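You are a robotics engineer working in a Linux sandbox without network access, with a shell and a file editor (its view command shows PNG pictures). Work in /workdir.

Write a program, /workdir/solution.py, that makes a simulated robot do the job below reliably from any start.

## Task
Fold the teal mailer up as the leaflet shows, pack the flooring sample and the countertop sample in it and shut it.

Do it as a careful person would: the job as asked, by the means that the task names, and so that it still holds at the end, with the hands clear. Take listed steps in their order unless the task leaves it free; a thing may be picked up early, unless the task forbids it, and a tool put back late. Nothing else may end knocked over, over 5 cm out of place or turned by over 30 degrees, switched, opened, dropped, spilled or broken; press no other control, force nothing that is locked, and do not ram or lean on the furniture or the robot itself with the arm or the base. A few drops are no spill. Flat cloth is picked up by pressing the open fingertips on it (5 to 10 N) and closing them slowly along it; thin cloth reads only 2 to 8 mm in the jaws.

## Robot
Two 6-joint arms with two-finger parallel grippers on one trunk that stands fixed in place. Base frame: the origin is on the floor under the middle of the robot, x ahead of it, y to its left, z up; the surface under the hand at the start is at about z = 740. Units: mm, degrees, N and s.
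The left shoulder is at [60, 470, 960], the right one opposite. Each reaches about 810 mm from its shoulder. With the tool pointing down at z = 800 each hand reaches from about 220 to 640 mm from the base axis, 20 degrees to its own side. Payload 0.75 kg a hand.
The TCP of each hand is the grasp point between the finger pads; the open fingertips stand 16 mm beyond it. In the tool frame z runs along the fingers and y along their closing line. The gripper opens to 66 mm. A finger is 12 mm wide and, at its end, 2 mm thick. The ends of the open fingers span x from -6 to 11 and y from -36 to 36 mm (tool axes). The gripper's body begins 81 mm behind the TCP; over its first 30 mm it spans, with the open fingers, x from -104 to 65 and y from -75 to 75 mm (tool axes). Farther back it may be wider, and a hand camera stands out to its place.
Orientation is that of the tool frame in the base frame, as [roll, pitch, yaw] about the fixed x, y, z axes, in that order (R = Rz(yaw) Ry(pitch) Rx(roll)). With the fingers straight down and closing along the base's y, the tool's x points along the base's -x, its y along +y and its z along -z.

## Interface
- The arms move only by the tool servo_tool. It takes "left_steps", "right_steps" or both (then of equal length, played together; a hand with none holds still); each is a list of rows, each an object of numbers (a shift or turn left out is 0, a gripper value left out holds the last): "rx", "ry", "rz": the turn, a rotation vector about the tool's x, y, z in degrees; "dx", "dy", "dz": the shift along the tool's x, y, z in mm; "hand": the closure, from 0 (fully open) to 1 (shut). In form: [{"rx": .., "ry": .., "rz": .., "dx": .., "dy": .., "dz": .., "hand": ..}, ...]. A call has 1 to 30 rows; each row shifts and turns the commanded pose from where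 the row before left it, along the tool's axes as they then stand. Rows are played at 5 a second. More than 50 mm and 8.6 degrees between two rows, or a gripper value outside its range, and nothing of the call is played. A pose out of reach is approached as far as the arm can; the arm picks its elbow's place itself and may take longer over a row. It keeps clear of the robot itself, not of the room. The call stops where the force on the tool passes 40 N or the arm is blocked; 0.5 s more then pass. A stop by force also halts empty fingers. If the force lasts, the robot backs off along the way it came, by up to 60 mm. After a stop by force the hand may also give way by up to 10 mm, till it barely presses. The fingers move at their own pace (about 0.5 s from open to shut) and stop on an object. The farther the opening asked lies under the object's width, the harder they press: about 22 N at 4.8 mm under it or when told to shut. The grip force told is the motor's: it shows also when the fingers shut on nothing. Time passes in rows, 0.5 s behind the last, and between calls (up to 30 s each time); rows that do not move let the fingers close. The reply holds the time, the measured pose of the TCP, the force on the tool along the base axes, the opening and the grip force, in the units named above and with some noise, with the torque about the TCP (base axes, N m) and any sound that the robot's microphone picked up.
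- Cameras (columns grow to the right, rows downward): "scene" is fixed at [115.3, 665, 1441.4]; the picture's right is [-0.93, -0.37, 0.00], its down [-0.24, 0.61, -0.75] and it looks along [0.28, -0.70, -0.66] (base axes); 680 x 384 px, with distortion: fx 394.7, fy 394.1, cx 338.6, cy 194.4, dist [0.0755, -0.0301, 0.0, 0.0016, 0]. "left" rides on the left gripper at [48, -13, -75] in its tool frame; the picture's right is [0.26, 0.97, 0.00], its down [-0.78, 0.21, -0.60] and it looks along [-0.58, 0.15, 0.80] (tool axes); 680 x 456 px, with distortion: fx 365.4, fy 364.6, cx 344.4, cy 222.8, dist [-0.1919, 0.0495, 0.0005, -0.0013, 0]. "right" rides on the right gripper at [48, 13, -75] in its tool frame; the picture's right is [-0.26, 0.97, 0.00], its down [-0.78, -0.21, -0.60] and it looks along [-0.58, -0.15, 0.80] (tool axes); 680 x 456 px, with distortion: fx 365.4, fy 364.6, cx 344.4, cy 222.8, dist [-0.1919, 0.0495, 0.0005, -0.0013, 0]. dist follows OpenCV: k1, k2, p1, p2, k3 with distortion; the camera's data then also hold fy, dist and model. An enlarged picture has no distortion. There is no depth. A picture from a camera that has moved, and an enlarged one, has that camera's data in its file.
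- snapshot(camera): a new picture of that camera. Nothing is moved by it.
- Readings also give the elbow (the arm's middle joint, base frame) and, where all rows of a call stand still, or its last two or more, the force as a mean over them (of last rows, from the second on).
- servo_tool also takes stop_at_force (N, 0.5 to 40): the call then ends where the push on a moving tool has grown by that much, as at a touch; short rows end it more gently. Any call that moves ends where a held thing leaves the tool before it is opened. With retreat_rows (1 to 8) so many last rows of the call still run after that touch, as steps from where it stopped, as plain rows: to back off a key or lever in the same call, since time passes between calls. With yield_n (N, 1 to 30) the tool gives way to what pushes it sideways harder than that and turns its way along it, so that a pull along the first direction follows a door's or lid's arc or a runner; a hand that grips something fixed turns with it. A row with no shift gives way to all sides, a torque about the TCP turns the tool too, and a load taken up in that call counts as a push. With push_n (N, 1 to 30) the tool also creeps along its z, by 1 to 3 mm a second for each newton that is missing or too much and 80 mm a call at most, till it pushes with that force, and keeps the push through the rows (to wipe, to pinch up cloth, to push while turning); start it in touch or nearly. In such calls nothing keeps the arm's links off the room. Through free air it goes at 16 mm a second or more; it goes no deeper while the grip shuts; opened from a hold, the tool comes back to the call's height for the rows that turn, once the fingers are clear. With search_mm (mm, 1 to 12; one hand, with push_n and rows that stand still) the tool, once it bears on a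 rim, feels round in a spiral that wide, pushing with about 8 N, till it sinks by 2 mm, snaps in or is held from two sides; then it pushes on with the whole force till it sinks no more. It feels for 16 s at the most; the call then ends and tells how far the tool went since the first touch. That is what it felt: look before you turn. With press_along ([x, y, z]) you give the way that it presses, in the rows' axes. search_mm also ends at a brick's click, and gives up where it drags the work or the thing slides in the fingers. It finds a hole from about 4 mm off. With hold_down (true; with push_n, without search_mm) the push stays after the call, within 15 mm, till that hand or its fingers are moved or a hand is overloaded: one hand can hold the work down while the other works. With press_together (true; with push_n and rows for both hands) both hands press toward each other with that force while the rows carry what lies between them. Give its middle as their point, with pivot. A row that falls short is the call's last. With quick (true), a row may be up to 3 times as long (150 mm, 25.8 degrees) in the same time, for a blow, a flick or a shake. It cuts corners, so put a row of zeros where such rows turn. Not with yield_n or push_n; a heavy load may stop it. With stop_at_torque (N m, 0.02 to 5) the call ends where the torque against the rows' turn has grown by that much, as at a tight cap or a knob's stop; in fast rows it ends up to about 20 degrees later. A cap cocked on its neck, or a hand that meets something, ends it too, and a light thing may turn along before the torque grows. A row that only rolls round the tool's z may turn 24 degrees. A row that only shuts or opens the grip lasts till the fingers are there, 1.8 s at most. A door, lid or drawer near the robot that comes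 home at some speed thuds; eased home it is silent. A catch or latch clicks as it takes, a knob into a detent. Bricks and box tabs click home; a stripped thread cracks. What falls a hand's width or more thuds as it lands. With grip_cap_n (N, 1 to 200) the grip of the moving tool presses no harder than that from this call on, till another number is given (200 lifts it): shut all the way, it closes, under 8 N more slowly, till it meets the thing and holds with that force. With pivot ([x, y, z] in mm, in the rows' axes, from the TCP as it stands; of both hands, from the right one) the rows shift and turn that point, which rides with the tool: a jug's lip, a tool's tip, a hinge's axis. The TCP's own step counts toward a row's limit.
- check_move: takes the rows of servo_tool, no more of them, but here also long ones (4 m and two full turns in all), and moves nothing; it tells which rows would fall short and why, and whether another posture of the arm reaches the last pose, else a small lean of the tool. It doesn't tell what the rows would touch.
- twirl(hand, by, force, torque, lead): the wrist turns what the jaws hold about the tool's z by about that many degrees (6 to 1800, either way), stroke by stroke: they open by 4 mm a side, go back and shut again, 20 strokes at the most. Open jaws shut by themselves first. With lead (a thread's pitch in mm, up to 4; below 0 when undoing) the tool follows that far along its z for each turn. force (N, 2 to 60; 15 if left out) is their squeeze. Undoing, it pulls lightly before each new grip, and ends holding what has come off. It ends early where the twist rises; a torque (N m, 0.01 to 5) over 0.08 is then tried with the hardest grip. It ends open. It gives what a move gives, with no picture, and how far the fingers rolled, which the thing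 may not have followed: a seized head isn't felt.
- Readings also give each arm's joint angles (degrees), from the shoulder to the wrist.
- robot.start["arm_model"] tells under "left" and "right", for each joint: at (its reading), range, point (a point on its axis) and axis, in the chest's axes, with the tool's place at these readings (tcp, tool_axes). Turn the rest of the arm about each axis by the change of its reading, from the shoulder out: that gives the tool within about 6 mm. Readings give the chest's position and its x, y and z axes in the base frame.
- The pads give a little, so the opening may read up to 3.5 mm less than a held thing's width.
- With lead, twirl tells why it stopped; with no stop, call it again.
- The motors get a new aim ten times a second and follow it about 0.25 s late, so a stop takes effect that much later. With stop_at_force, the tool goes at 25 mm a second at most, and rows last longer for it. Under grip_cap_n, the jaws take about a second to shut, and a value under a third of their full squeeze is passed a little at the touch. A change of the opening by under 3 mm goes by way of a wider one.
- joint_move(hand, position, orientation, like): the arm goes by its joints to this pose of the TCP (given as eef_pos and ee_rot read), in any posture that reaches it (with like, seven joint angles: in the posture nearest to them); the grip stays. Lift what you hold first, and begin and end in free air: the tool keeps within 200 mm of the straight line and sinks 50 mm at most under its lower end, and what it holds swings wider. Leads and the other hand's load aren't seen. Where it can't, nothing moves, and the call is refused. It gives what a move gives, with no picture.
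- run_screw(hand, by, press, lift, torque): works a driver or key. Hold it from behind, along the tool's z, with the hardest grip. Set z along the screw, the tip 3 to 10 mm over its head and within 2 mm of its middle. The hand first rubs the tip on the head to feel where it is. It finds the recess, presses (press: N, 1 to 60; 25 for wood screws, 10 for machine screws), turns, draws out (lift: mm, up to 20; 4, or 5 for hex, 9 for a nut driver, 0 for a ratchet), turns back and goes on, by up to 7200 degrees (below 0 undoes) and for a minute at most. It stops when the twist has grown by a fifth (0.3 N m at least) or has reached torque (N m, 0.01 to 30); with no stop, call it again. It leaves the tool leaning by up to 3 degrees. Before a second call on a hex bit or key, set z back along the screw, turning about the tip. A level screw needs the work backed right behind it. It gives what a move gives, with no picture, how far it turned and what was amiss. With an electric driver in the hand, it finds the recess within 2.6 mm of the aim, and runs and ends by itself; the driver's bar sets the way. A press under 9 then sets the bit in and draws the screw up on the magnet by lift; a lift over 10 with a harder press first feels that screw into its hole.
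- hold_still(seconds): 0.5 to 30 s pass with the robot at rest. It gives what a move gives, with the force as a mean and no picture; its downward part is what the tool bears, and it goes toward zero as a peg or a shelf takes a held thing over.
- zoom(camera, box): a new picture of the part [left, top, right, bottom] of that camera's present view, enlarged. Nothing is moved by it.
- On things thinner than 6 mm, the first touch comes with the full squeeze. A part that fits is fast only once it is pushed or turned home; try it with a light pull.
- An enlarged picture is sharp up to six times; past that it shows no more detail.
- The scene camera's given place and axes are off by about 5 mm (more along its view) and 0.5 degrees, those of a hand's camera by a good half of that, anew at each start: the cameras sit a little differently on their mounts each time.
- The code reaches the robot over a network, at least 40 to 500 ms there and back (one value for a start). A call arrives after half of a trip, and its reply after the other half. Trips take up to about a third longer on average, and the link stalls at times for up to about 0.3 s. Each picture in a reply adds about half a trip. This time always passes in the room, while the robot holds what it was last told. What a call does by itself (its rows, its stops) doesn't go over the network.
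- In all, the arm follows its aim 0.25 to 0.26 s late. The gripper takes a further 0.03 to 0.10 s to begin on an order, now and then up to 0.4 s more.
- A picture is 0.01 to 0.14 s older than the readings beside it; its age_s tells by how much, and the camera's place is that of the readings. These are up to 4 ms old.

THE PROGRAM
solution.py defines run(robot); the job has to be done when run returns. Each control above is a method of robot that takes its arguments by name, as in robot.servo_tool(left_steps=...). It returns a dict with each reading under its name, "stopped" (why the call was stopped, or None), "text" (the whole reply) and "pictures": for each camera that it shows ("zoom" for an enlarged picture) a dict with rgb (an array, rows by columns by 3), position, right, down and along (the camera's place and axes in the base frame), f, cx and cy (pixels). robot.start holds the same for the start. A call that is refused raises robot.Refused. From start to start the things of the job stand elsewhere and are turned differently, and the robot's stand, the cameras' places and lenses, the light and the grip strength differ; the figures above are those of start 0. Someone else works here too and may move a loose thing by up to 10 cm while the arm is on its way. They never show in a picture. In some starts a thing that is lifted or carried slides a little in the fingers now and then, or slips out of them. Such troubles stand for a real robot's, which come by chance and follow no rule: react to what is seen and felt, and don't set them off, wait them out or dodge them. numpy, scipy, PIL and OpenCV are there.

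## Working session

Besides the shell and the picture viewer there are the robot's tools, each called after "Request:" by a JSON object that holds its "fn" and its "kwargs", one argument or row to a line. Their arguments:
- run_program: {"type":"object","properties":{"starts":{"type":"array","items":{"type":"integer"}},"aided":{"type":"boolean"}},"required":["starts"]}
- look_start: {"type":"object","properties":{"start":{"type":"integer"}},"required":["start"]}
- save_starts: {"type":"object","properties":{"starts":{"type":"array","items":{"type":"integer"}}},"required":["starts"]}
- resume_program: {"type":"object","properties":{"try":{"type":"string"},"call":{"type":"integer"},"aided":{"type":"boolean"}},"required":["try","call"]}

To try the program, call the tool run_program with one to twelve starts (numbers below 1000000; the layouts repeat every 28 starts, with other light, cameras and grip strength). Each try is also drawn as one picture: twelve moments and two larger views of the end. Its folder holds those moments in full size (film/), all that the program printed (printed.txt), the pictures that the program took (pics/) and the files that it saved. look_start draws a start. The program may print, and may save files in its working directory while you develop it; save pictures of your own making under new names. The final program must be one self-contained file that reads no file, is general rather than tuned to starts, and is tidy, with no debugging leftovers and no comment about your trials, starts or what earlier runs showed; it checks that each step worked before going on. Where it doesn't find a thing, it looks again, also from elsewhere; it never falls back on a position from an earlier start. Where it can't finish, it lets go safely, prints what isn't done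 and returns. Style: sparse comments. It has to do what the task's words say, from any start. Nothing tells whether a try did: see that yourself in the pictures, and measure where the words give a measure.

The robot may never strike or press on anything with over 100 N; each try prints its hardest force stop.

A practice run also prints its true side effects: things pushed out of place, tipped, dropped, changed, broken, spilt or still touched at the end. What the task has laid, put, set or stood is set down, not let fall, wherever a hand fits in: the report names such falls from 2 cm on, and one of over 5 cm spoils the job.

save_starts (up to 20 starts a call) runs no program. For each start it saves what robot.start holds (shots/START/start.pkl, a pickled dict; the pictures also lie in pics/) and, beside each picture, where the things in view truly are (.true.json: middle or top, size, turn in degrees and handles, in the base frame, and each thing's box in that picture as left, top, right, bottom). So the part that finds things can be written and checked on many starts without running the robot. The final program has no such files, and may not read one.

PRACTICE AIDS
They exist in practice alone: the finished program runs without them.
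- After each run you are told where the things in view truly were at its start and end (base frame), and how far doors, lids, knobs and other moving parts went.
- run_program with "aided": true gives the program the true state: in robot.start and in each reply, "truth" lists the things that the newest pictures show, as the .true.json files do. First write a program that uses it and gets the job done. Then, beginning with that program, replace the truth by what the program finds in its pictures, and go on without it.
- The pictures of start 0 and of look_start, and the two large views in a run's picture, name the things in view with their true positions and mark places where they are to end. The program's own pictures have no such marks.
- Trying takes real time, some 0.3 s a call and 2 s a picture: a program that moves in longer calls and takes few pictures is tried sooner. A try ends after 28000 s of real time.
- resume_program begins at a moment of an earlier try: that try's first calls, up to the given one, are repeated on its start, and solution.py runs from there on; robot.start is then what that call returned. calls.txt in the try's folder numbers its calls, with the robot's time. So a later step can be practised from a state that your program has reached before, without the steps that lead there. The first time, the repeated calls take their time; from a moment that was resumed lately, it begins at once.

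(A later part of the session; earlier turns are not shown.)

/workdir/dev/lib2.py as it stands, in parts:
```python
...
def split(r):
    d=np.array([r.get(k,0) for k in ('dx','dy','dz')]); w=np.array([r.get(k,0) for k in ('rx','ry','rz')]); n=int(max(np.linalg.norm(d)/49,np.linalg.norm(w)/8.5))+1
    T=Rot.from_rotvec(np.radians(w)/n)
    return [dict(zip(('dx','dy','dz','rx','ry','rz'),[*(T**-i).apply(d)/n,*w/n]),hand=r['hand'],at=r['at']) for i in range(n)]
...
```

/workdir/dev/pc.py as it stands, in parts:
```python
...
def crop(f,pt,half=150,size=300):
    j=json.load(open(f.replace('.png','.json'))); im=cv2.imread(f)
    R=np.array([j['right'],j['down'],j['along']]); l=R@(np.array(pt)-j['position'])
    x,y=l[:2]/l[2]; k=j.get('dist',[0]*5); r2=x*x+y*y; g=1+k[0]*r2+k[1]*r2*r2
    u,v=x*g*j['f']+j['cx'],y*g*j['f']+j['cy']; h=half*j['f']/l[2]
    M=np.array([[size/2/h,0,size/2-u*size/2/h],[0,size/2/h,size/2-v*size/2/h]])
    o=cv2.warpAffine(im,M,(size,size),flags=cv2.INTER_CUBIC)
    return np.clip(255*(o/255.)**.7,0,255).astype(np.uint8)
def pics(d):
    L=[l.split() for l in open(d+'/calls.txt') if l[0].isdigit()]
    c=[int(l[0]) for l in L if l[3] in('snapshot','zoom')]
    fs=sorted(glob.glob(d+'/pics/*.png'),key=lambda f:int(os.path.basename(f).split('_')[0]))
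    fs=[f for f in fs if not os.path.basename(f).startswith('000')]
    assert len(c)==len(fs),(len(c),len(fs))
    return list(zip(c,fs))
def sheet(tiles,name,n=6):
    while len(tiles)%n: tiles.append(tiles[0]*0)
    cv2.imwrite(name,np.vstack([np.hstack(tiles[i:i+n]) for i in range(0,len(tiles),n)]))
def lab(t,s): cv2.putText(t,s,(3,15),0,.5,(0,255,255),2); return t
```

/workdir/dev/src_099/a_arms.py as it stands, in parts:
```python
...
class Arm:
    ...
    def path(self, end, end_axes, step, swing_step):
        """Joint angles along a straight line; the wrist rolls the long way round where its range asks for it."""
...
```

```bash
cd /workdir && ls runs/100_start122 runs/100_start122/film; tail -90 runs/100_start122/calls.txt | cut -c1-200; cat runs/100_start122/printed.txt | tail -30
```

```text
runs/100_start122:
calls.txt
film
film.png
pics
printed.txt
solution.py

runs/100_start122/film:
00_0s.png
01_42s.png
02_103s.png
03_149s.png
04_238s.png
05_369s.png
06_586s.png
07_724s.png
08_898s.png
09_1100s.png
10_1356s.png
11_1615s.png
857 1416.9 s servo_tool
858 1423.5 s hold_still
859 1427.9 s servo_tool
860 1430.1 s servo_tool
861 1436.1 s servo_tool
862 1436.2 s zoom
863 1436.3 s snapshot
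864 1436.4 s snapshot
865 1444.3 s servo_tool
866 1444.4 s zoom
867 1444.5 s snapshot
868 1444.6 s snapshot
869 1446.6 s servo_tool
870 1447.5 s servo_tool
871 1449.1 s servo_tool
872 1449.9 s servo_tool
873 1450.6 s servo_tool
874 1457.2 s servo_tool
875 1458.0 s servo_tool
876 1463.4 s servo_tool
877 1470.0 s servo_tool
878 1471.0 s servo_tool
879 1473.5 s servo_tool
880 1475.7 s servo_tool
881 1482.2 s servo_tool
882 1482.3 s zoom
883 1482.4 s snapshot
884 1482.5 s snapshot
885 1491.2 s servo_tool
886 1491.3 s zoom
887 1491.4 s snapshot
888 1491.5 s snapshot
889 1493.7 s servo_tool
890 1494.6 s servo_tool
891 1496.2 s servo_tool
892 1497.0 s servo_tool
893 1497.7 s servo_tool
894 1504.3 s servo_tool
895 1509.8 s servo_tool
896 1516.4 s servo_tool
897 1517.3 s servo_tool
898 1519.9 s servo_tool
899 1522.1 s servo_tool
900 1528.3 s servo_tool
901 1528.4 s zoom
902 1528.5 s snapshot
903 1528.6 s snapshot
904 1534.1 s servo_tool
905 1534.2 s zoom
906 1534.3 s snapshot
907 1534.4 s snapshot
908 1536.5 s servo_tool
909 1537.3 s servo_tool
910 1538.0 s servo_tool
911 1538.8 s servo_tool
912 1539.6 s servo_tool
913 1540.4 s servo_tool
914 1541.1 s servo_tool
915 1542.1 s servo_tool
916 1542.9 s servo_tool
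917 1546.7 s servo_tool
918 1553.3 s servo_tool
919 1554.1 s servo_tool
920 1558.0 s servo_tool
921 1558.7 s servo_tool
922 1559.6 s servo_tool
923 1566.2 s servo_tool
924 1567.8 s servo_tool
925 1570.2 s servo_tool
926 1570.9 s servo_tool
927 1571.7 s servo_tool
928 1572.5 s servo_tool
929 1581.0 s hold_still
930 1582.5 s servo_tool
931 1586.0 s servo_tool
932 1586.0 s zoom
933 1586.2 s snapshot
934 1586.3 s snapshot
935 1594.7 s servo_tool
936 1594.8 s zoom
937 1594.9 s snapshot
938 1595.0 s snapshot
939 1597.2 s servo_tool
940 1603.8 s servo_tool
941 1605.6 s servo_tool
942 1608.1 s servo_tool
943 1614.3 s servo_tool
944 1614.4 s zoom
945 1614.5 s snapshot
946 1614.7 s snapshot
The mailer is folded, packed and shut.
```

```bash
cd /workdir && cat dev/pc.py dev/mks.py dev/x_shut.py dev/rec.py dev/ls.sh dev/lg.py; sed -n 770,860p runs/100_start122/calls.txt | awk '{printf "%s:%s:%s ", $1,$2,$4}'; echo; ls runs/100_start122/pics | tail -70 | tr '\n' ' '
```

```text
"""pictures by call number"""
import sys,glob,os,json,numpy as np,cv2
def crop(f,pt,half=150,size=300):
    j=json.load(open(f.replace('.png','.json'))); im=cv2.imread(f)
    R=np.array([j['right'],j['down'],j['along']]); l=R@(np.array(pt)-j['position'])
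    x,y=l[:2]/l[2]; k=j.get('dist',[0]*5); r2=x*x+y*y; g=1+k[0]*r2+k[1]*r2*r2
    u,v=x*g*j['f']+j['cx'],y*g*j['f']+j['cy']; h=half*j['f']/l[2]
    M=np.array([[size/2/h,0,size/2-u*size/2/h],[0,size/2/h,size/2-v*size/2/h]])
    o=cv2.warpAffine(im,M,(size,size),flags=cv2.INTER_CUBIC)
    return np.clip(255*(o/255.)**.7,0,255).astype(np.uint8)
def pics(d):
    L=[l.split() for l in open(d+'/calls.txt') if l[0].isdigit()]
    c=[int(l[0]) for l in L if l[3] in('snapshot','zoom')]
    fs=sorted(glob.glob(d+'/pics/*.png'),key=lambda f:int(os.path.basename(f).split('_')[0]))
    fs=[f for f in fs if not os.path.basename(f).startswith('000')]
    assert len(c)==len(fs),(len(c),len(fs))
    return list(zip(c,fs))
def sheet(tiles,name,n=6):
    while len(tiles)%n: tiles.append(tiles[0]*0)
    cv2.imwrite(name,np.vstack([np.hstack(tiles[i:i+n]) for i in range(0,len(tiles),n)]))
def lab(t,s): cv2.putText(t,s,(3,15),0,.5,(0,255,255),2); return t
"""mks.py ERR SPLIT [extra.py]: resume build for the shut of 094"""
import sys,os,pickle
s=''.join(open('src/'+f).read() for f in sorted(os.listdir('src')) if f.endswith('.py'))+open('dev/over.py').read()
B={}
for n in (103,105,111):
    r=pickle.load(open('dev/rec_%d.pkl'%n,'rb')); t=float([l for l in open('runs/094_start%d/calls.txt'%n) if l.split()[0]==str(r[0])][0].split()[1]); B[t]=r
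print({t:r[0] for t,r in B.items()})
s+='BLOBS=%r\nERR=%s; SPLIT=%s\n'%(B,sys.argv[1],sys.argv[2])+open('dev/x_shut.py').read()
for f in sys.argv[3:]: s+=open(f).read()
open('solution.py','w').write(s)
def _trial(s):
    for h in NAME: s.arms[h].shift=s.arms[h].shift+UP*1.0; s.arms[h].opening=OPENING
    s.arms.sync(); s.look_at_lid(-8,62)
    s.state[:2]+=ERR*s.v[:2]; _look=s.still_there
    def still(): _look(); s.state[:2]+=ERR*s.v[:2]
    s.still_there=still
    s.hold_rim(); del s.still_there
    _go=s.arms.go
    def go(side,*ways,**k):
        if len(ways)>4 or k.get('step',30)>3: return _go(side,*ways,**k)
        for w in ways: _go(side,w,**k)
    if SPLIT: s.arms.go=go
    s.push_lid_shut()
    if SPLIT: del s.arms.go
    s.arms.lift(RIGHT,LEFT,height=140); s.arms.wait(1)
    A={n[12:]:t['now'] for n,t in s.robot.T.items() if 'now' in t}; print({k:round(v) for k,v in A.items() if k in('lid','tuck flap','back wall','front wall')})
Job.steps=lambda s:[('shut',lambda:_trial(s))]
_run=run
def run(robot):
    global RESUME
    RESUME=BLOBS[min(BLOBS,key=lambda t:abs(t-robot.start['t']))]; _run(robot)
"""rec.py RUN start..: rebuilds the calibration from an unaided try's pictures; tells the box's turn in each shut"""
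import sys,pickle,json,os,numpy as np,cv2
sys.path.insert(0,'dev'); import full_094 as S
from pc import pics
from scipy.spatial.transform import Rotation as Rot
np.set_printoptions(precision=1,suppress=True)
def load(f):
    j=json.load(open(f.replace('.png','.json'))); j['rgb']=cv2.imread(f)[...,::-1].copy(); return j
def pose(p):
    u,_,vt=np.linalg.svd(np.c_[p['right'],p['down'],p['along']]); return S.placed(u@vt,p['position'])
class Fake:
    class Refused(Exception): pass
    def __init__(s,st,P):
        s.start=st; s.P=P; s.i=0; s.job=None; s.n=0; s.mount={}
        for k,h in S.NAME.items():
            T=S.placed(Rot.from_euler('xyz',st[h+'_ee_rot'],degrees=True).as_matrix(),st[h+'_eef_pos'])
            R=np.array([[-.26*k,.97,0],[-.78,-.21*k,-.6],[-.58,-.15*k,.8]]).T
            s.mount[k]=np.linalg.inv(T)@pose(st['pictures'][h])
    def setq(s,f):
        k=1 if 'right' in f else -1 if 'left' in f else 0
        if k and s.job:
            T=pose(json.load(open(f.replace('.png','.json'))))@np.linalg.inv(s.mount[k]); a=s.job.arms[k]; a.q=S.inverse(k,T[:3,3],T[:3,:3],a.aim)
    def snapshot(s,camera,box=None):
        f=s.P[s.i][1]; name='zoom' if box else camera; assert name in f,(f,name); s.i+=1; s.setq(f)
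        return dict(pictures={name:load(f)})
    zoom=snapshot
def play(s,rows,*a,**k):
    for h in rows: s[h].q=s[h].aim.copy(); s[h].command=rows[h][-1]
S.Arms.play=play; S.Sight.fit=S._fit
for n in sys.argv[2:]:
    d='runs/%s_start%s'%(sys.argv[1],n); P=pics(d); f=Fake(pickle.load(open('shots/%s/start.pkl'%n,'rb')),P)
    j=f.job=S.Job(f); j.calibrate()
    L=[l.split() for l in open(d+'/calls.txt') if l[0].isdigit()]
    W=[int(b[0]) for a,b in zip(L,L[1:]) if b[3]=='hold_still' and 7.9<float(b[1])-float(a[1])<9.9 and int(b[0])>600]
    def at(i,lid,tuck,rest):
        j.state[6:]=90; j.state=S.bent(j.state,{'front':88,'back':85,'lid':lid,'tuck':tuck,('wing',1):100,('wing',-1):100}); j.state[[0,1,5]]=S.FOR_LID
        j.stand_back(-1,1); f.i=i
        for p in P[i:i+3]: f.setq(p[1])
        j.look(S.anywhere('lid',lid,-50,90),S.anywhere('tuck',tuck,0,90),*[S.anywhere(('wing',k),100,-20,100) for k in S.NAME]); return j.state.copy()
    for w in W:
        i=[k for k,p in enumerate(P) if p[0]>w][0]
        a=at(i-6,-8,62,0)
        if w==W[0]: pickle.dump((P[i-6][0]-1,S.dump(j)),open('dev/rec_%s.pkl'%n,'wb'))
        b=at(i,95,85,0); g=lambda s:'f%.0f b%.0f l%.0f t%.0f'%tuple(s[6:10])
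        print(n,'call',P[i-6][0]-1,a[[0,1,5]],g(a),'-> moved',(b-a)[[0,1,5]],g(b),flush=True)
d=$(ls runs | sort | tail -1); echo $d; python3 dev/lg.py "$d" m 0 9999 both | grep -E "push_lid|lid_shut|lift|sync" | sed -E 's/ L\([^F]*F([^ ]*) g[^)]*\)/ LF\1/; s/_trial>//; s/push_lid_shut/p/; s/stopped in row/STOP/' | cut -c1-125
"""lg.py RUN [s] : steps+events | lg.py RUN m lo hi : moves | lg.py RUN f lo hi : fits"""
import sys,pickle,glob,numpy as np
NAME={1:'right',-1:'left'}
SHORT={'front wall':'front','back wall':'back','lid':'lid','tuck flap':'tuck'}
for s_,w_ in NAME.items(): SHORT.update({w_+' front ear':('front ear',s_),w_+' back ear':('back ear',s_),w_+' outer wall':('outer',s_),w_+' wall top':('rim',s_),w_+' inner wall':('inner',s_),w_+' lid wing':('wing',s_)})
ORDER=['front','back','lid','tuck']+[(n,s) for s in (1,-1) for n in('front ear','back ear','outer','rim','inner','wing')]
def tag(k): return k[0] if isinstance(k,str) else 'LR'[k[1]>0]+''.join(w[0] for w in k[0].split())
def tang(T): return {SHORT[n[12:]]:t['now'] for n,t in T.items() if n[12:] in SHORT and 'now' in t}
def read(d):
    L=pickle.load(open('runs/%s/log.pkl'%d,'rb')); T={}; out=[]
    for l in L:
        if l[0] in('move','pic'): T={**T,**l[7]}
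        out.append((l,T))
    return out
def pose(T):
    m=T.get('teal mailer'); return 'M%.0f,%.0f,%.0f/%.0f/%.0f'%(*m['centre'],m['yaw'],m['tilt']) if m else 'M?'
def local(T,p):
    m=T['teal mailer']; a=np.radians(m['yaw']); d=p-[*m['centre'][:2],740]; return np.array([d[0]*np.cos(a)+d[1]*np.sin(a),-d[0]*np.sin(a)+d[1]*np.cos(a),d[2]])
def elocal(st,p,rel=False):
    a=np.radians(st[5]); d=p-(0 if rel else np.r_[st[:2],740]); return np.array([d[0]*np.cos(a)+d[1]*np.sin(a),-d[0]*np.sin(a)+d[1]*np.cos(a),d[2]])
def place(w): return '>'.join(n for n,_ in w if n not in('<lambda>','until','action','go','together','play','call','view','zoomed','<listcomp>'))[-42:]
f3=lambda v:'%.0f,%.0f,%.0f'%tuple(v)
def changed(T,last):
    A=tang(T); s=' '.join('%s=%.0f'%(tag(k),A[k]) for k in ORDER if k in A and abs(A[k]-last.get(k,0))>=1); last.update({k:v for k,v in A.items() if abs(v-last.get(k,0))>=1}); return s
if __name__=='__main__':
  for d in sorted(glob.glob('runs/'+sys.argv[1])):
    d=d[5:]; mode=(sys.argv[2:] or 's')[0]; lo,hi=map(int,(sys.argv[3:]+['0','9999'])[:2] if len(sys.argv)!=4 else (sys.argv[3],9999)); last={}; print('==',d); t=0; g=None; w=[]
    for l,T in read(d):
        if l[0]=='move': t=l[2]
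        if l[0] in('move','pic'): w=l[8]
        if l[0]=='fit' and g is None and 'teal mailer' in T: m=T['teal mailer']; g=l[2][[0,1,5]]-[*m['centre'][:2],m['yaw']]
        if not lo<=l[1]<=hi: continue
        if l[0]=='step': print('%d t%.0f %s %s -> [%d %s]'%(l[1],t,pose(T),changed(T,last) if mode=='s' else '',l[2],l[3]))
        elif l[0] in('failed','refused'): print('  ',l[1],'!!',l[2][:90],place(w))
        elif l[0]=='move':
            if mode=='m':
                print(l[1],place(l[8])[-22:],*['%s(%s e%s F%s g%.1f)'%('LR'[h>0],f3(elocal(l[6],a[0])),f3(elocal(l[6],a[0]-a[1],1)),f3(elocal(l[6],a[4],1)),a[3]) for h,a in l[5].items() if h in l[4] or 'both' in sys.argv],pose(T),changed(T,last),l[9] or '',l[10] or '')
            elif l[10] or l[9] and 'held' not in l[9]: print('  ',l[1],place(l[8]),l[10] or '',(l[9] or '')[:60])
        elif l[0]=='fit' and mode in 'fe':
            m=T.get('teal mailer'); A=tang(T); e=l[2][[0,1,5]]-[*m['centre'][:2],m['yaw']]-g; bad=['%s %.0f/%.0f'%(tag(k),l[2][6+i],A[k]) for i,k in enumerate(ORDER) if k in A and abs(l[2][6+i]-A[k])>(4 if mode=='f' else 10)]
            if mode=='f' or bad or np.abs(e).max()>3: print('  ',l[1],place(w)[-26:],'%.1f,%.1f,%.1f'%tuple(e),'hits %d %.2f'%l[4:6],*bad)
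        elif l[0]=='sample' and mode in 'fes':
            s=T.get(l[2]); print('  ',l[1],l[2][:5],place(w)[-12:],f3(l[3][[0,1,5]]),'true',s and f3([*s['centre'][:2],s['yaw']]),l[4],'%.2f'%l[5])
770:1268.0:servo_tool 771:1270.6:servo_tool 772:1272.8:servo_tool 773:1279.0:servo_tool 774:1279.1:zoom 775:1279.2:snapshot 776:1279.3:snapshot 777:1284.8:servo_tool 778:1284.9:zoom 779:1285.0:snapshot 780:1285.1:snapshot 781:1287.2:servo_tool 782:1288.0:servo_tool 783:1288.7:servo_tool 784:1289.5:servo_tool 785:1290.3:servo_tool 786:1291.0:servo_tool 787:1291.8:servo_tool 788:1292.6:servo_tool 789:1293.4:servo_tool 790:1297.2:servo_tool 791:1303.8:servo_tool 792:1304.5:servo_tool 793:1305.3:servo_tool 794:1308.7:servo_tool 795:1309.8:servo_tool 796:1310.5:servo_tool 797:1317.1:servo_tool 798:1318.7:servo_tool 799:1321.1:servo_tool 800:1321.9:servo_tool 801:1322.8:servo_tool 802:1323.5:servo_tool 803:1332.1:hold_still 804:1333.5:servo_tool 805:1337.1:servo_tool 806:1337.2:zoom 807:1337.3:snapshot 808:1337.4:snapshot 809:1340.4:servo_tool 810:1340.5:zoom 811:1340.6:snapshot 812:1340.7:snapshot 813:1346.0:servo_tool 814:1346.1:zoom 815:1346.2:snapshot 816:1346.3:snapshot 817:1348.3:servo_tool 818:1349.1:servo_tool 819:1349.9:servo_tool 820:1350.7:servo_tool 821:1351.5:servo_tool 822:1352.2:servo_tool 823:1353.0:servo_tool 824:1353.8:servo_tool 825:1354.5:servo_tool 826:1355.5:servo_tool 827:1359.9:servo_tool 828:1360.0:zoom 829:1360.1:snapshot 830:1360.2:snapshot 831:1361.9:servo_tool 832:1363.7:servo_tool 833:1370.3:servo_tool 834:1371.5:servo_tool 835:1378.0:hold_still 836:1381.4:servo_tool 837:1382.8:servo_tool 838:1388.4:servo_tool 839:1388.5:zoom 840:1388.6:snapshot 841:1388.7:snapshot 842:1397.4:servo_tool 843:1397.5:zoom 844:1397.6:snapshot 845:1397.7:snapshot 846:1399.8:servo_tool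 847:1400.6:servo_tool 848:1402.2:servo_tool 849:1402.9:servo_tool 850:1403.7:servo_tool 851:1409.1:servo_tool 852:1409.2:zoom 853:1409.3:snapshot 854:1409.4:snapshot 855:1411.2:servo_tool 856:1413.0:servo_tool 857:1416.9:servo_tool 858:1423.5:hold_still 859:1427.9:servo_tool 860:1430.1:servo_tool 
887_left.json 887_left.png 888_right.json 888_right.png 897_zoom.json 897_zoom.png 898_left.json 898_left.png 899_right.json 899_right.png 901_zoom.json 901_zoom.png 902_left.json 902_left.png 903_right.json 903_right.png 910_zoom.json 910_zoom.png 911_left.json 911_left.png 912_right.json 912_right.png 921_zoom.json 921_zoom.png 922_left.json 922_left.png 923_right.json 923_right.png 925_zoom.json 925_zoom.png 926_left.json 926_left.png 927_right.json 927_right.png 941_zoom.json 941_zoom.png 942_left.json 942_left.png 943_right.json 943_right.png 945_zoom.json 945_zoom.png 946_left.json 946_left.png 947_right.json 947_right.png 961_zoom.json 961_zoom.png 962_left.json 962_left.png 963_right.json 963_right.png 965_zoom.json 965_zoom.png 966_left.json 966_left.png 967_right.json 967_right.png 993_zoom.json 993_zoom.png 994_left.json 994_left.png 995_right.json 995_right.png 997_zoom.json 997_zoom.png 998_left.json 998_left.png 999_right.json 999_right.png 
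```

```bash
cd /workdir && sed -n 1,260p src/d_job.py
```

```text
# ---------------------------------------------------------------- the job

HALF_DEPTH, WALL, LID = 56.6, 65.2, 109.2
# Where the mailer is put (x, y, yaw) so that the hands can get at a part of it.
FOR_BACK, FOR_EARS, FOR_FRONT, FOR_LID = (305, 0, -90), (316, 0, -90), (333, 15, -56), (340, 0, -90)
FOR_SIDE = {RIGHT: (313, 25, -75), LEFT: (305, -15, -105)}
# The blank sweeps the table this far to either side.
WORK_WIDTH = 275
# Nearer to the robot's plate than this, a hand on the table has to lean away from it.
NEAR = PLATE_EDGE + 90


def crease_force(length, angle, radius):
    """About what it takes to bend a crease of that length, at that distance from it."""
    return .074 * length * (min(angle, 12) + .38 * max(0, angle - 12)) / radius


class Flap:
    """A flap that lies on the table, and the open hand that works on it with one finger."""

    def __init__(self, job, crease, lean, camera):
        self.job, self.lean, self.camera = job, lean, camera
        if crease == 'front':
            self.side, self.hinge, self.length, self.width = RIGHT, (55, -HALF_DEPTH), 65, 180
            self.ways = (0, -1), (1, 0)
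        else:
            self.side = crease[1]
            u, v, self.length, self.width = {'back ear': (90, 82, 50.2, 60), 'inner': (165, 0, 61, 107)}[crease[0]]
            self.hinge, self.ways = (self.side * u, v), ((self.side, 0), (0, -1))
        corner = TIP[0] + 5 * camera * np.sign(lean)
        self.outer_tip = np.array([corner, np.sign(self.axes(0)[:, 1] @ self.out) * OPENING / 2, TIP[2]])

    @property
    def out(self):
        return self.job.way(*self.ways[0])

    def at(self, out, z):
        return self.job.at(*self.hinge, z) + out * self.out

    def axes(self, tilt):
        toward = self.job.way(*self.ways[1])
        return rot(np.cross(UP, self.out), tilt) @ leaning(toward, self.lean, self.camera * toward)


class Job(Sight):

    def __init__(self, robot):
        super().__init__(robot)
        self.samples = {}

    # ------------------------------------------------------------ the mailer's frame

    @property
    def u(self):
        return np.array([*cs(self.state[5]), 0])

    @property
    def v(self):
        return np.cross(UP, self.u)

    def way(self, u, v):
        return u * self.u + v * self.v

    def at(self, u, v, z):
        return np.r_[self.state[:2], TABLE + z] + self.way(u, v)

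    def across(self, side, lean, tilt=0):
        """A hand that closes along v and leans to its side."""
        return rot(self.u, tilt) @ leaning(side * self.u, lean, -side * self.u)

    def along(self, lean, tilt=0):
        """A hand that closes along u and leans toward the front."""
        return rot(self.v, tilt) @ leaning(-self.v, lean, -self.v)

    def lies_at(self, place, within):
        return np.linalg.norm((self.state[[0, 1, 5]] - place) * (1, 1, 2)) < within

    def way_to(self, place, point, least=2):
        """The points that one on the mailer passes, and the turns so far, as the mailer slides to a place."""
        shift, spin = np.r_[place[:2] - self.state[:2], 0], place[2] - self.state[5]
        middle, count = self.at(0, 0, 0), int(least + abs(spin) / 8)
        return [(middle + shift * t + rot(UP, spin * t) @ (point - middle), rot(UP, spin * t))
                for t in np.arange(1, count + 1) / count]

    # ------------------------------------------------------------ trying and checking

    def until(self, what, action, done=None, tries=4):
        """Repeats an action till it is seen to be done or, if it checks itself, till it runs through."""
        for _ in range(tries):
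            try:
                action()
                if not done:
                    return
            except Failed:
                self.withdraw(LEFT, RIGHT)
                self.look()
            if done and done():
                return
        raise Failed(f'could not {what}')

    def withdraw(self, *sides):
        for side in sides:
            arm = self.arms[side]
            with suppress(Failed):
                if arm.point[2] < TABLE + 150 or arm.gap < 10:
                    self.arms.release(side, min(OPENING, arm.gap + 25), 50)
                    self.arms.lift(side, height=max(130, arm.goal[2] - TABLE))
        self.rest(*sides)

    def still_there(self):
        """A last look before a hand closes in."""
        if self.look() > 25:
            raise Failed('the mailer was moved')

    def stands(self, crease, low, high):
        """Looks whether a crease's angle is in the range."""
        self.look(anywhere(crease, (low + high) / 2, 0, 110))
        return low <= self.angle(crease) <= high

    # ------------------------------------------------------------ moving and holding the mailer

    def press_on(self, spots, axes, force):
        """Puts shut fingers on the blank."""
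        for side in spots:
            self.arms[side].tip = TIP
        self.arms.together({side: [(self.at(*spot, 90), axes[side], 0, FREE)] for side, spot in spots.items()}, swing=7, rest=1)
        self.still_there()
        self.arms.together({side: [(self.at(*spot, 8),)] for side, spot in spots.items()})
        self.arms.land(spots, force)

    def hold_floor(self, side, spot, axes, force):
        self.press_on({side: spot}, {side: axes}, force)
        self.arms.calm(side)

    def drag(self, place):
        """Slides the flat blank on the table with a finger on each side flap."""
        def awkward(side, spot):
            points = [self.at(*spot, 0), self.way_to(place, self.at(*spot, 0))[-1][0]]
            reach = max(np.linalg.norm((p + 55 * outward(side) - shoulder(side))[:2]) for p in points)
            return max(0, reach - 510) / 30 + max(0, 290 - min(p[0] for p in points)) / 20 + abs(spot[0]) / 300

        def pushing(side):
            start = self.arms[side].point
            points = [p for p, _ in self.way_to(place, start)]
            end = points[-1] + .12 * (points[-1] - start)
            force = 5 * (end - start) / max(10, np.linalg.norm(end - start)) - 12 * UP
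            return [(p, None, None, force) for p in (*points, end)]

        spots = {side: min(((side * u, v) for u in (125, 195) for v in (40, 0, -35)), key=lambda s: awkward(side, s))
                 for side in NAME}
        self.press_on(spots, {side: leaning(sided(side, 2 * (self.at(*spot, 0)[0] < NEAR), 1), 15, -AHEAD)
                              for side, spot in spots.items()}, 10)
        self.arms.together({side: pushing(side) for side in NAME}, step=10)
        self.state[[0, 1, 5]] = place
        self.arms.lift(LEFT, RIGHT)

    def shove(self, place):
        """Slides the folded mailer between two fingertips on its side walls."""
        def way(point, normal, force):
            return point, leaning(normal + AHEAD * np.clip((400 - point[0]) / 100, 0, 1), 32, -AHEAD), 0, -force * normal

        def at(side, out, z=35, force=0):
            return way(self.at(side * (95 + out), 0, z), side * self.u, force)

        for side in NAME:
            self.arms[side].tip = TIP
        self.arms.together({side: [at(side, 45, 120)] for side in NAME}, swing=7, rest=1)
        self.still_there()
        self.arms.together({side: [at(side, 20), at(side, 10), at(side, 0, force=10)] for side in NAME}, step=10, rest=2)
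        self.arms.together({side: [way(p, spin @ self.u * side, 10) for p, spin in self.way_to(place, at(side, 0)[0], 14)]
                            for side in NAME}, rest=2)
        self.state[[0, 1, 5]] = place
        self.arms.together({side: [at(side, 4), at(side, 20), at(side, 45, 120)] for side in NAME}, step=15)

    def bring(self, place, within=14):
        """Slides the mailer to a place, by a wall or an ear if one stands."""
        def slide():
            ears = [side for side in (LEFT, RIGHT) if self.angle(('back ear', side)) > 80]
            if self.angle('back') > 70 and self.angle('lid') > 6:
                self.shove(place)
            elif ears:
                if self.angle('back') > 70:
                    self.hold_front(ears[0], 10, 20)
                else:
                    self.hold_upright(ears[0], 85, 85)
                self.carry(ears[0], place)
                self.arms.release(ears[0], 30, 90)
            else:
                self.drag(place)
            self.rest(LEFT, RIGHT)
            self.look()

        if not self.lies_at(place, within):
            self.until('slide the mailer', slide, lambda: self.lies_at(place, within), 6)

    def hold_front(self, side, u, lean=28):
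        """Holds the mailer down by its front wall; that is set just short of upright, for the rims to pass inside it."""
        self.arms[side].tip = TIP
        axes = self.across(side, lean, 1.3)
        spot = lambda: self.at(side * u, -HALF_DEPTH - 1, 51)
        self.arms.go(side, (spot() + 60 * UP - 30 * axes[:, 2], axes, 42, FREE), swing=7, rest=1)
        self.still_there()
        axes = self.across(side, lean, 1.3)
        self.arms.go(side, (spot() - 35 * axes[:, 2], axes), (spot(),))
        self.arms.settle(side, 1)
        self.arms.pinch(side)
        self.arms.press(side, 16)

    def hold_upright(self, side, u, v):
        """Pinches a side wall or a back ear."""
        self.arms[side].tip = TIP
        self.arms.go(side, (self.at(side * u, v, 95), self.along(8, -side * 2), 30, FREE), swing=7, rest=1)
        self.still_there()
        self.arms.go(side, (self.at(side * u, v, 75), self.along(8, -side * 2)), (self.at(side * u, v, 28),), step=15)
        self.arms.settle(side, 2)
        self.arms.pinch(side)

    def carry(self, side, place):
        """Slides the mailer with the hand that holds it."""
        arm = self.arms[side]
        self.arms.go(side, *[(p + UP, spin @ arm.axes, None, FREE) for p, spin in self.way_to(place, arm.goal)], step=8, swing=3)
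        self.arms.settle(side)
        self.state[[0, 1, 5]] = place

    # ------------------------------------------------------------ flaps that lie flat

    def pry(self, crease, lean, camera, cap, top=30, rate=2.5):
        """Clamps a flap between one finger at its edge and one behind its crease, and rocks it up."""
        flap = Flap(self, crease, lean, camera)
        side, arms = flap.side, self.arms
        arm = arms[side]
        arm.tip = outer = flap.outer_tip
        inner = outer * (1, -1, 1)
        arms.go(side, (flap.at(flap.length + 9, 70), flap.axes(6), OPENING, FREE), swing=7, rest=1)
        self.still_there()
        arms.go(side, (flap.at(flap.length + 9, 5), flap.axes(6)))
        arms.land([side], 12)
        arm.shift = arm.shift - (arm.point[2] - TABLE) * UP
        edge = arm.point

        # The inner finger's height on the card tells how the hand is really tilted.
        arm.tip, pivot = inner, edge + flap.axes(2.6) @ (inner - outer)
        arms.go(side, (pivot, flap.axes(2.6), None, -12 * UP), (pivot, flap.axes(-1.5)))
        skew = np.degrees((arm.point[2] - TABLE - 2.6) / 67)

        # The outer finger nudges the blank, so that it is right at the edge.
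        arm.tip = outer
        arms.go(side, (edge + 2 * UP, flap.axes(6 + skew), None, FREE))
        arms.skim(side, flap.at(flap.length - 4, 0))
        arms.land([side], 12, 1.5)
        edge = arm.point
        if edge[2] > TABLE + 1.8:
            raise Failed('the finger got on top of the flap')
        self.state[:2] += flap.out[:2] * ((edge - flap.at(flap.length, 0)) @ flap.out)
        arm.tip, pivot = inner, edge + flap.axes(2.6 + skew) @ (inner - outer)
        load = -20.5 * UP - 3.5 * flap.out
        arms.go(side, (pivot, flap.axes(2.6 + skew), None, -12 * UP), (pivot, flap.axes(2 + skew), None, -20.5 * UP))
        arms.go(side, *[(pivot - k * flap.out, None, OPENING - 2 * k, load) for k in range(4)], (pivot - 3 * flap.out, None, 0),
```

```bash
cd /workdir && cat dev/endv.py; cat > dev/v1.py <<'E'
import sys; sys.path.insert(0,'dev')
from pc import *
T=[]
for n in (120,122):
    d='runs/100_start%d'%n; P=pics(d)
    L=[l.split() for l in open(d+'/calls.txt') if l[0].isdigit()]
    W=[int(b[0]) for a,b in zip(L,L[1:]) if b[3]=='hold_still' and 7.9<float(b[1])-float(a[1])<12.9 and int(b[0])>700]
    print(n,W)
    def tri(i):
        for c,f in P[i:i+3]: T.append(lab(crop(f,(340,0,790),120,260),'%d %d'%(n,c)))
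    i=[k for k,p in enumerate(P) if p[0]>W[0]][0]
    tri(i-6); tri(i)
    i=[k for k,p in enumerate(P) if p[0]>W[-1]][0]
    tri(i-6); tri(i); tri(i+3); tri(len(P)-3)
sheet(T,'dev/t.png')
E
python3 dev/v1.py
```

```text
import sys,glob,os,json,numpy as np,cv2
run=sys.argv[1]
def crop(f,pt,half=150,size=300):
    j=json.load(open(f.replace('.png','.json'))); im=cv2.imread(f)
    R=np.array([j['right'],j['down'],j['along']]); l=R@(np.array(pt)-j['position'])
    x,y=l[:2]/l[2]; k=j.get('dist',[0]*5); r2=x*x+y*y; g=1+k[0]*r2+k[1]*r2*r2
    u,v=x*g*j['f']+j['cx'],y*g*j['f']+j['cy']; h=half*j['f']/l[2]
    M=np.array([[size/2/h,0,size/2-u*size/2/h],[0,size/2/h,size/2-v*size/2/h]])
    o=cv2.warpAffine(im,M,(size,size),flags=cv2.INTER_CUBIC)
    return np.clip(255*(o/255.)**.7,0,255).astype(np.uint8)
tiles=[]
for d in sorted(glob.glob('runs/%s_start*'%run)):
    for cam in('left','right'):
        fs=sorted(glob.glob(d+'/pics/*_%s.png'%cam),key=lambda f:int(os.path.basename(f).split('_')[0]))
        t=crop(fs[-1],(347,0,785),110,260); cv2.putText(t,d.split('start')[1]+' '+cam,(3,15),0,.55,(0,255,255),2); tiles.append(t)
while len(tiles)%6: tiles.append(tiles[0]*0)
cv2.imwrite('dev/endv_%s.png'%run,np.vstack([np.hstack(tiles[i:i+6]) for i in range(0,len(tiles),6)]))
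120 [767, 895]
122 [803, 929]
```

View /workdir/dev/t.png

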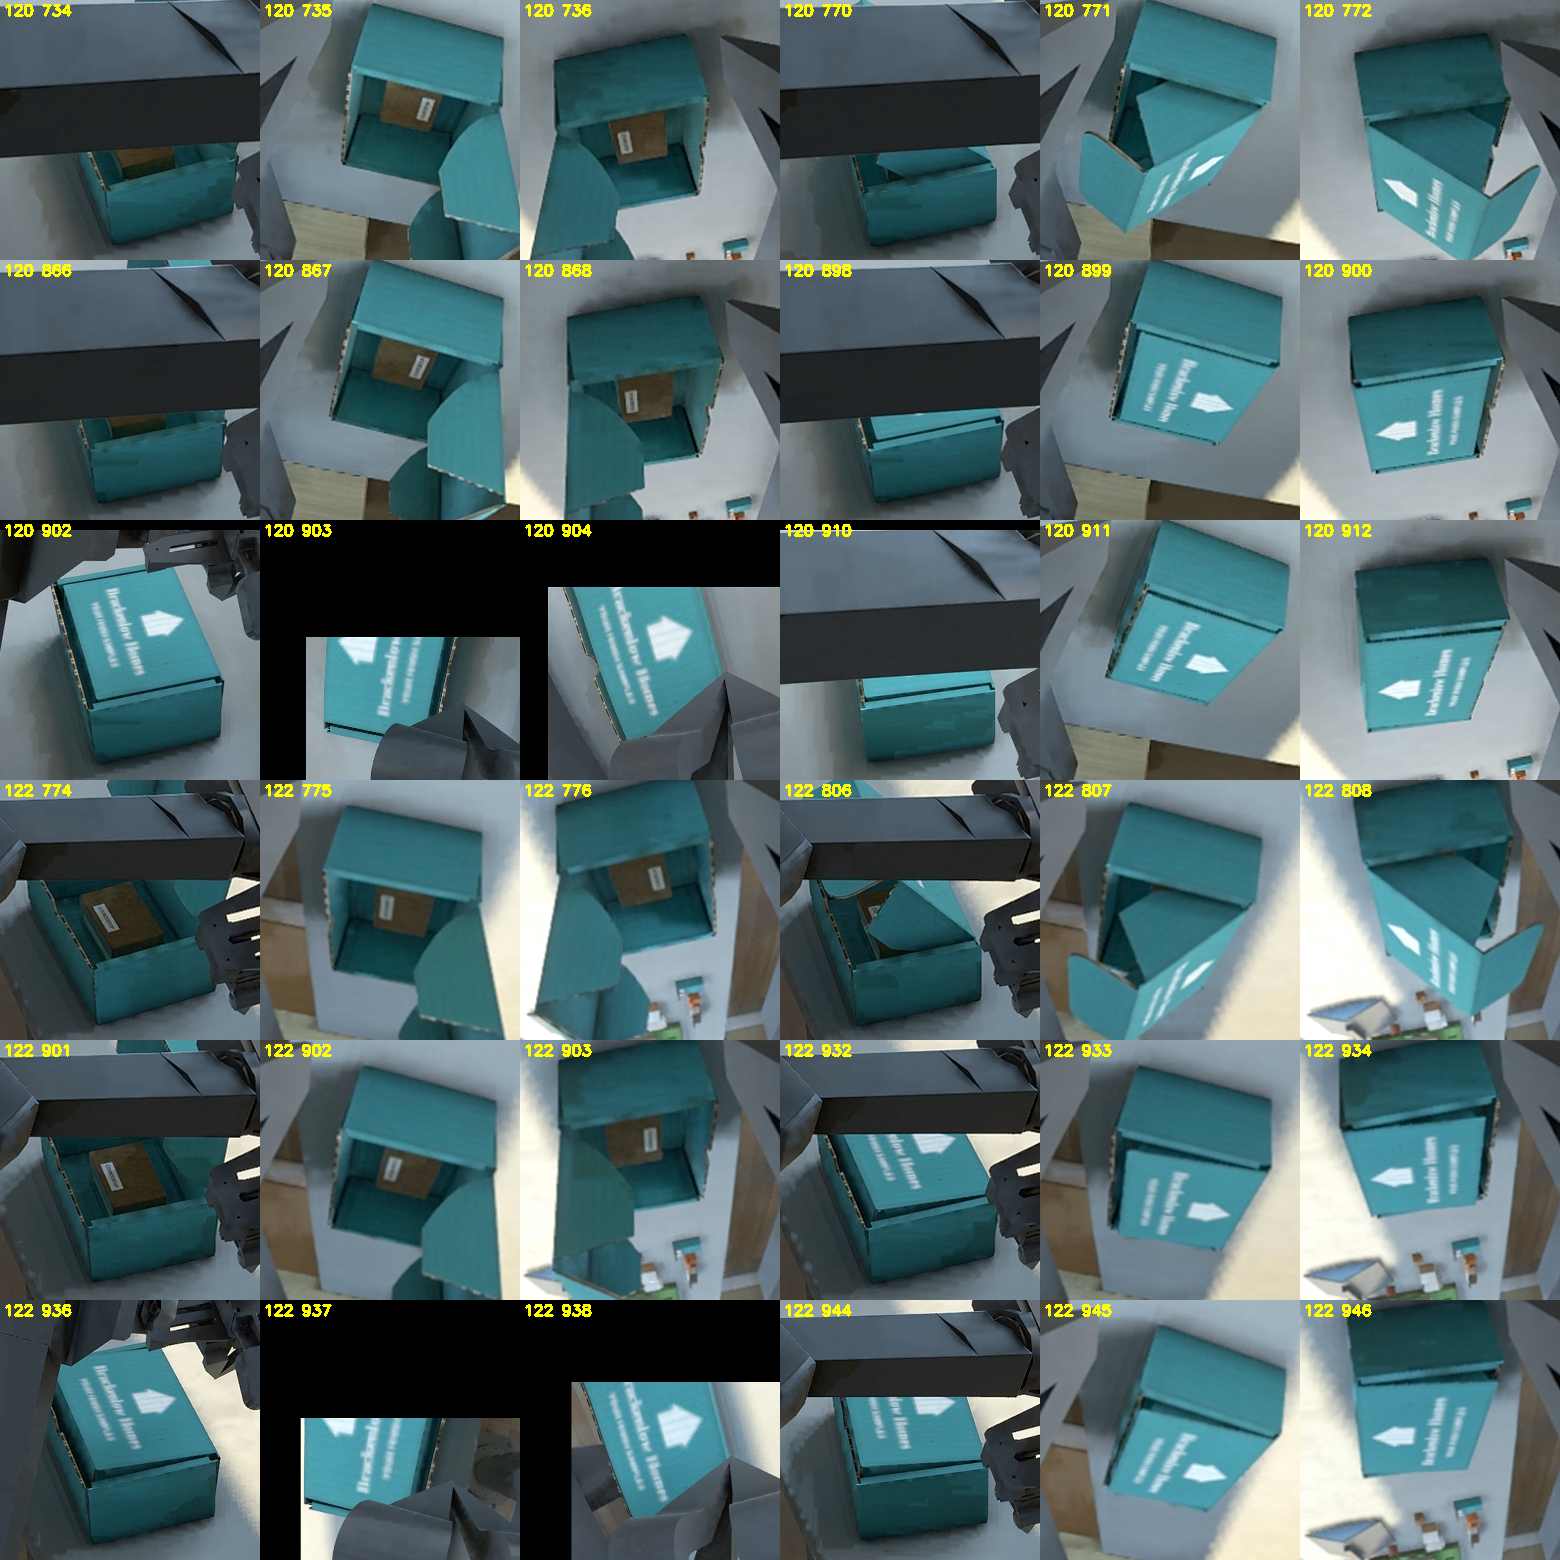

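```bash
cd /workdir && cat > dev/v2.py <<'E'
import sys; sys.path.insert(0,'dev')
from pc import *
T=[]
for n,cs in ((122,(932,933,934,936,944,945)),(120,(898,899,902,910,911,912))):
    P=dict(pics('runs/100_start%d'%n))
    for c in cs: T.append(lab(crop(P[c],(340,0,790),110,390),'%d %d'%(n,c)))
sheet(T,'dev/t.png',4)
E
python3 dev/v2.py
```

```text
(no output)
```

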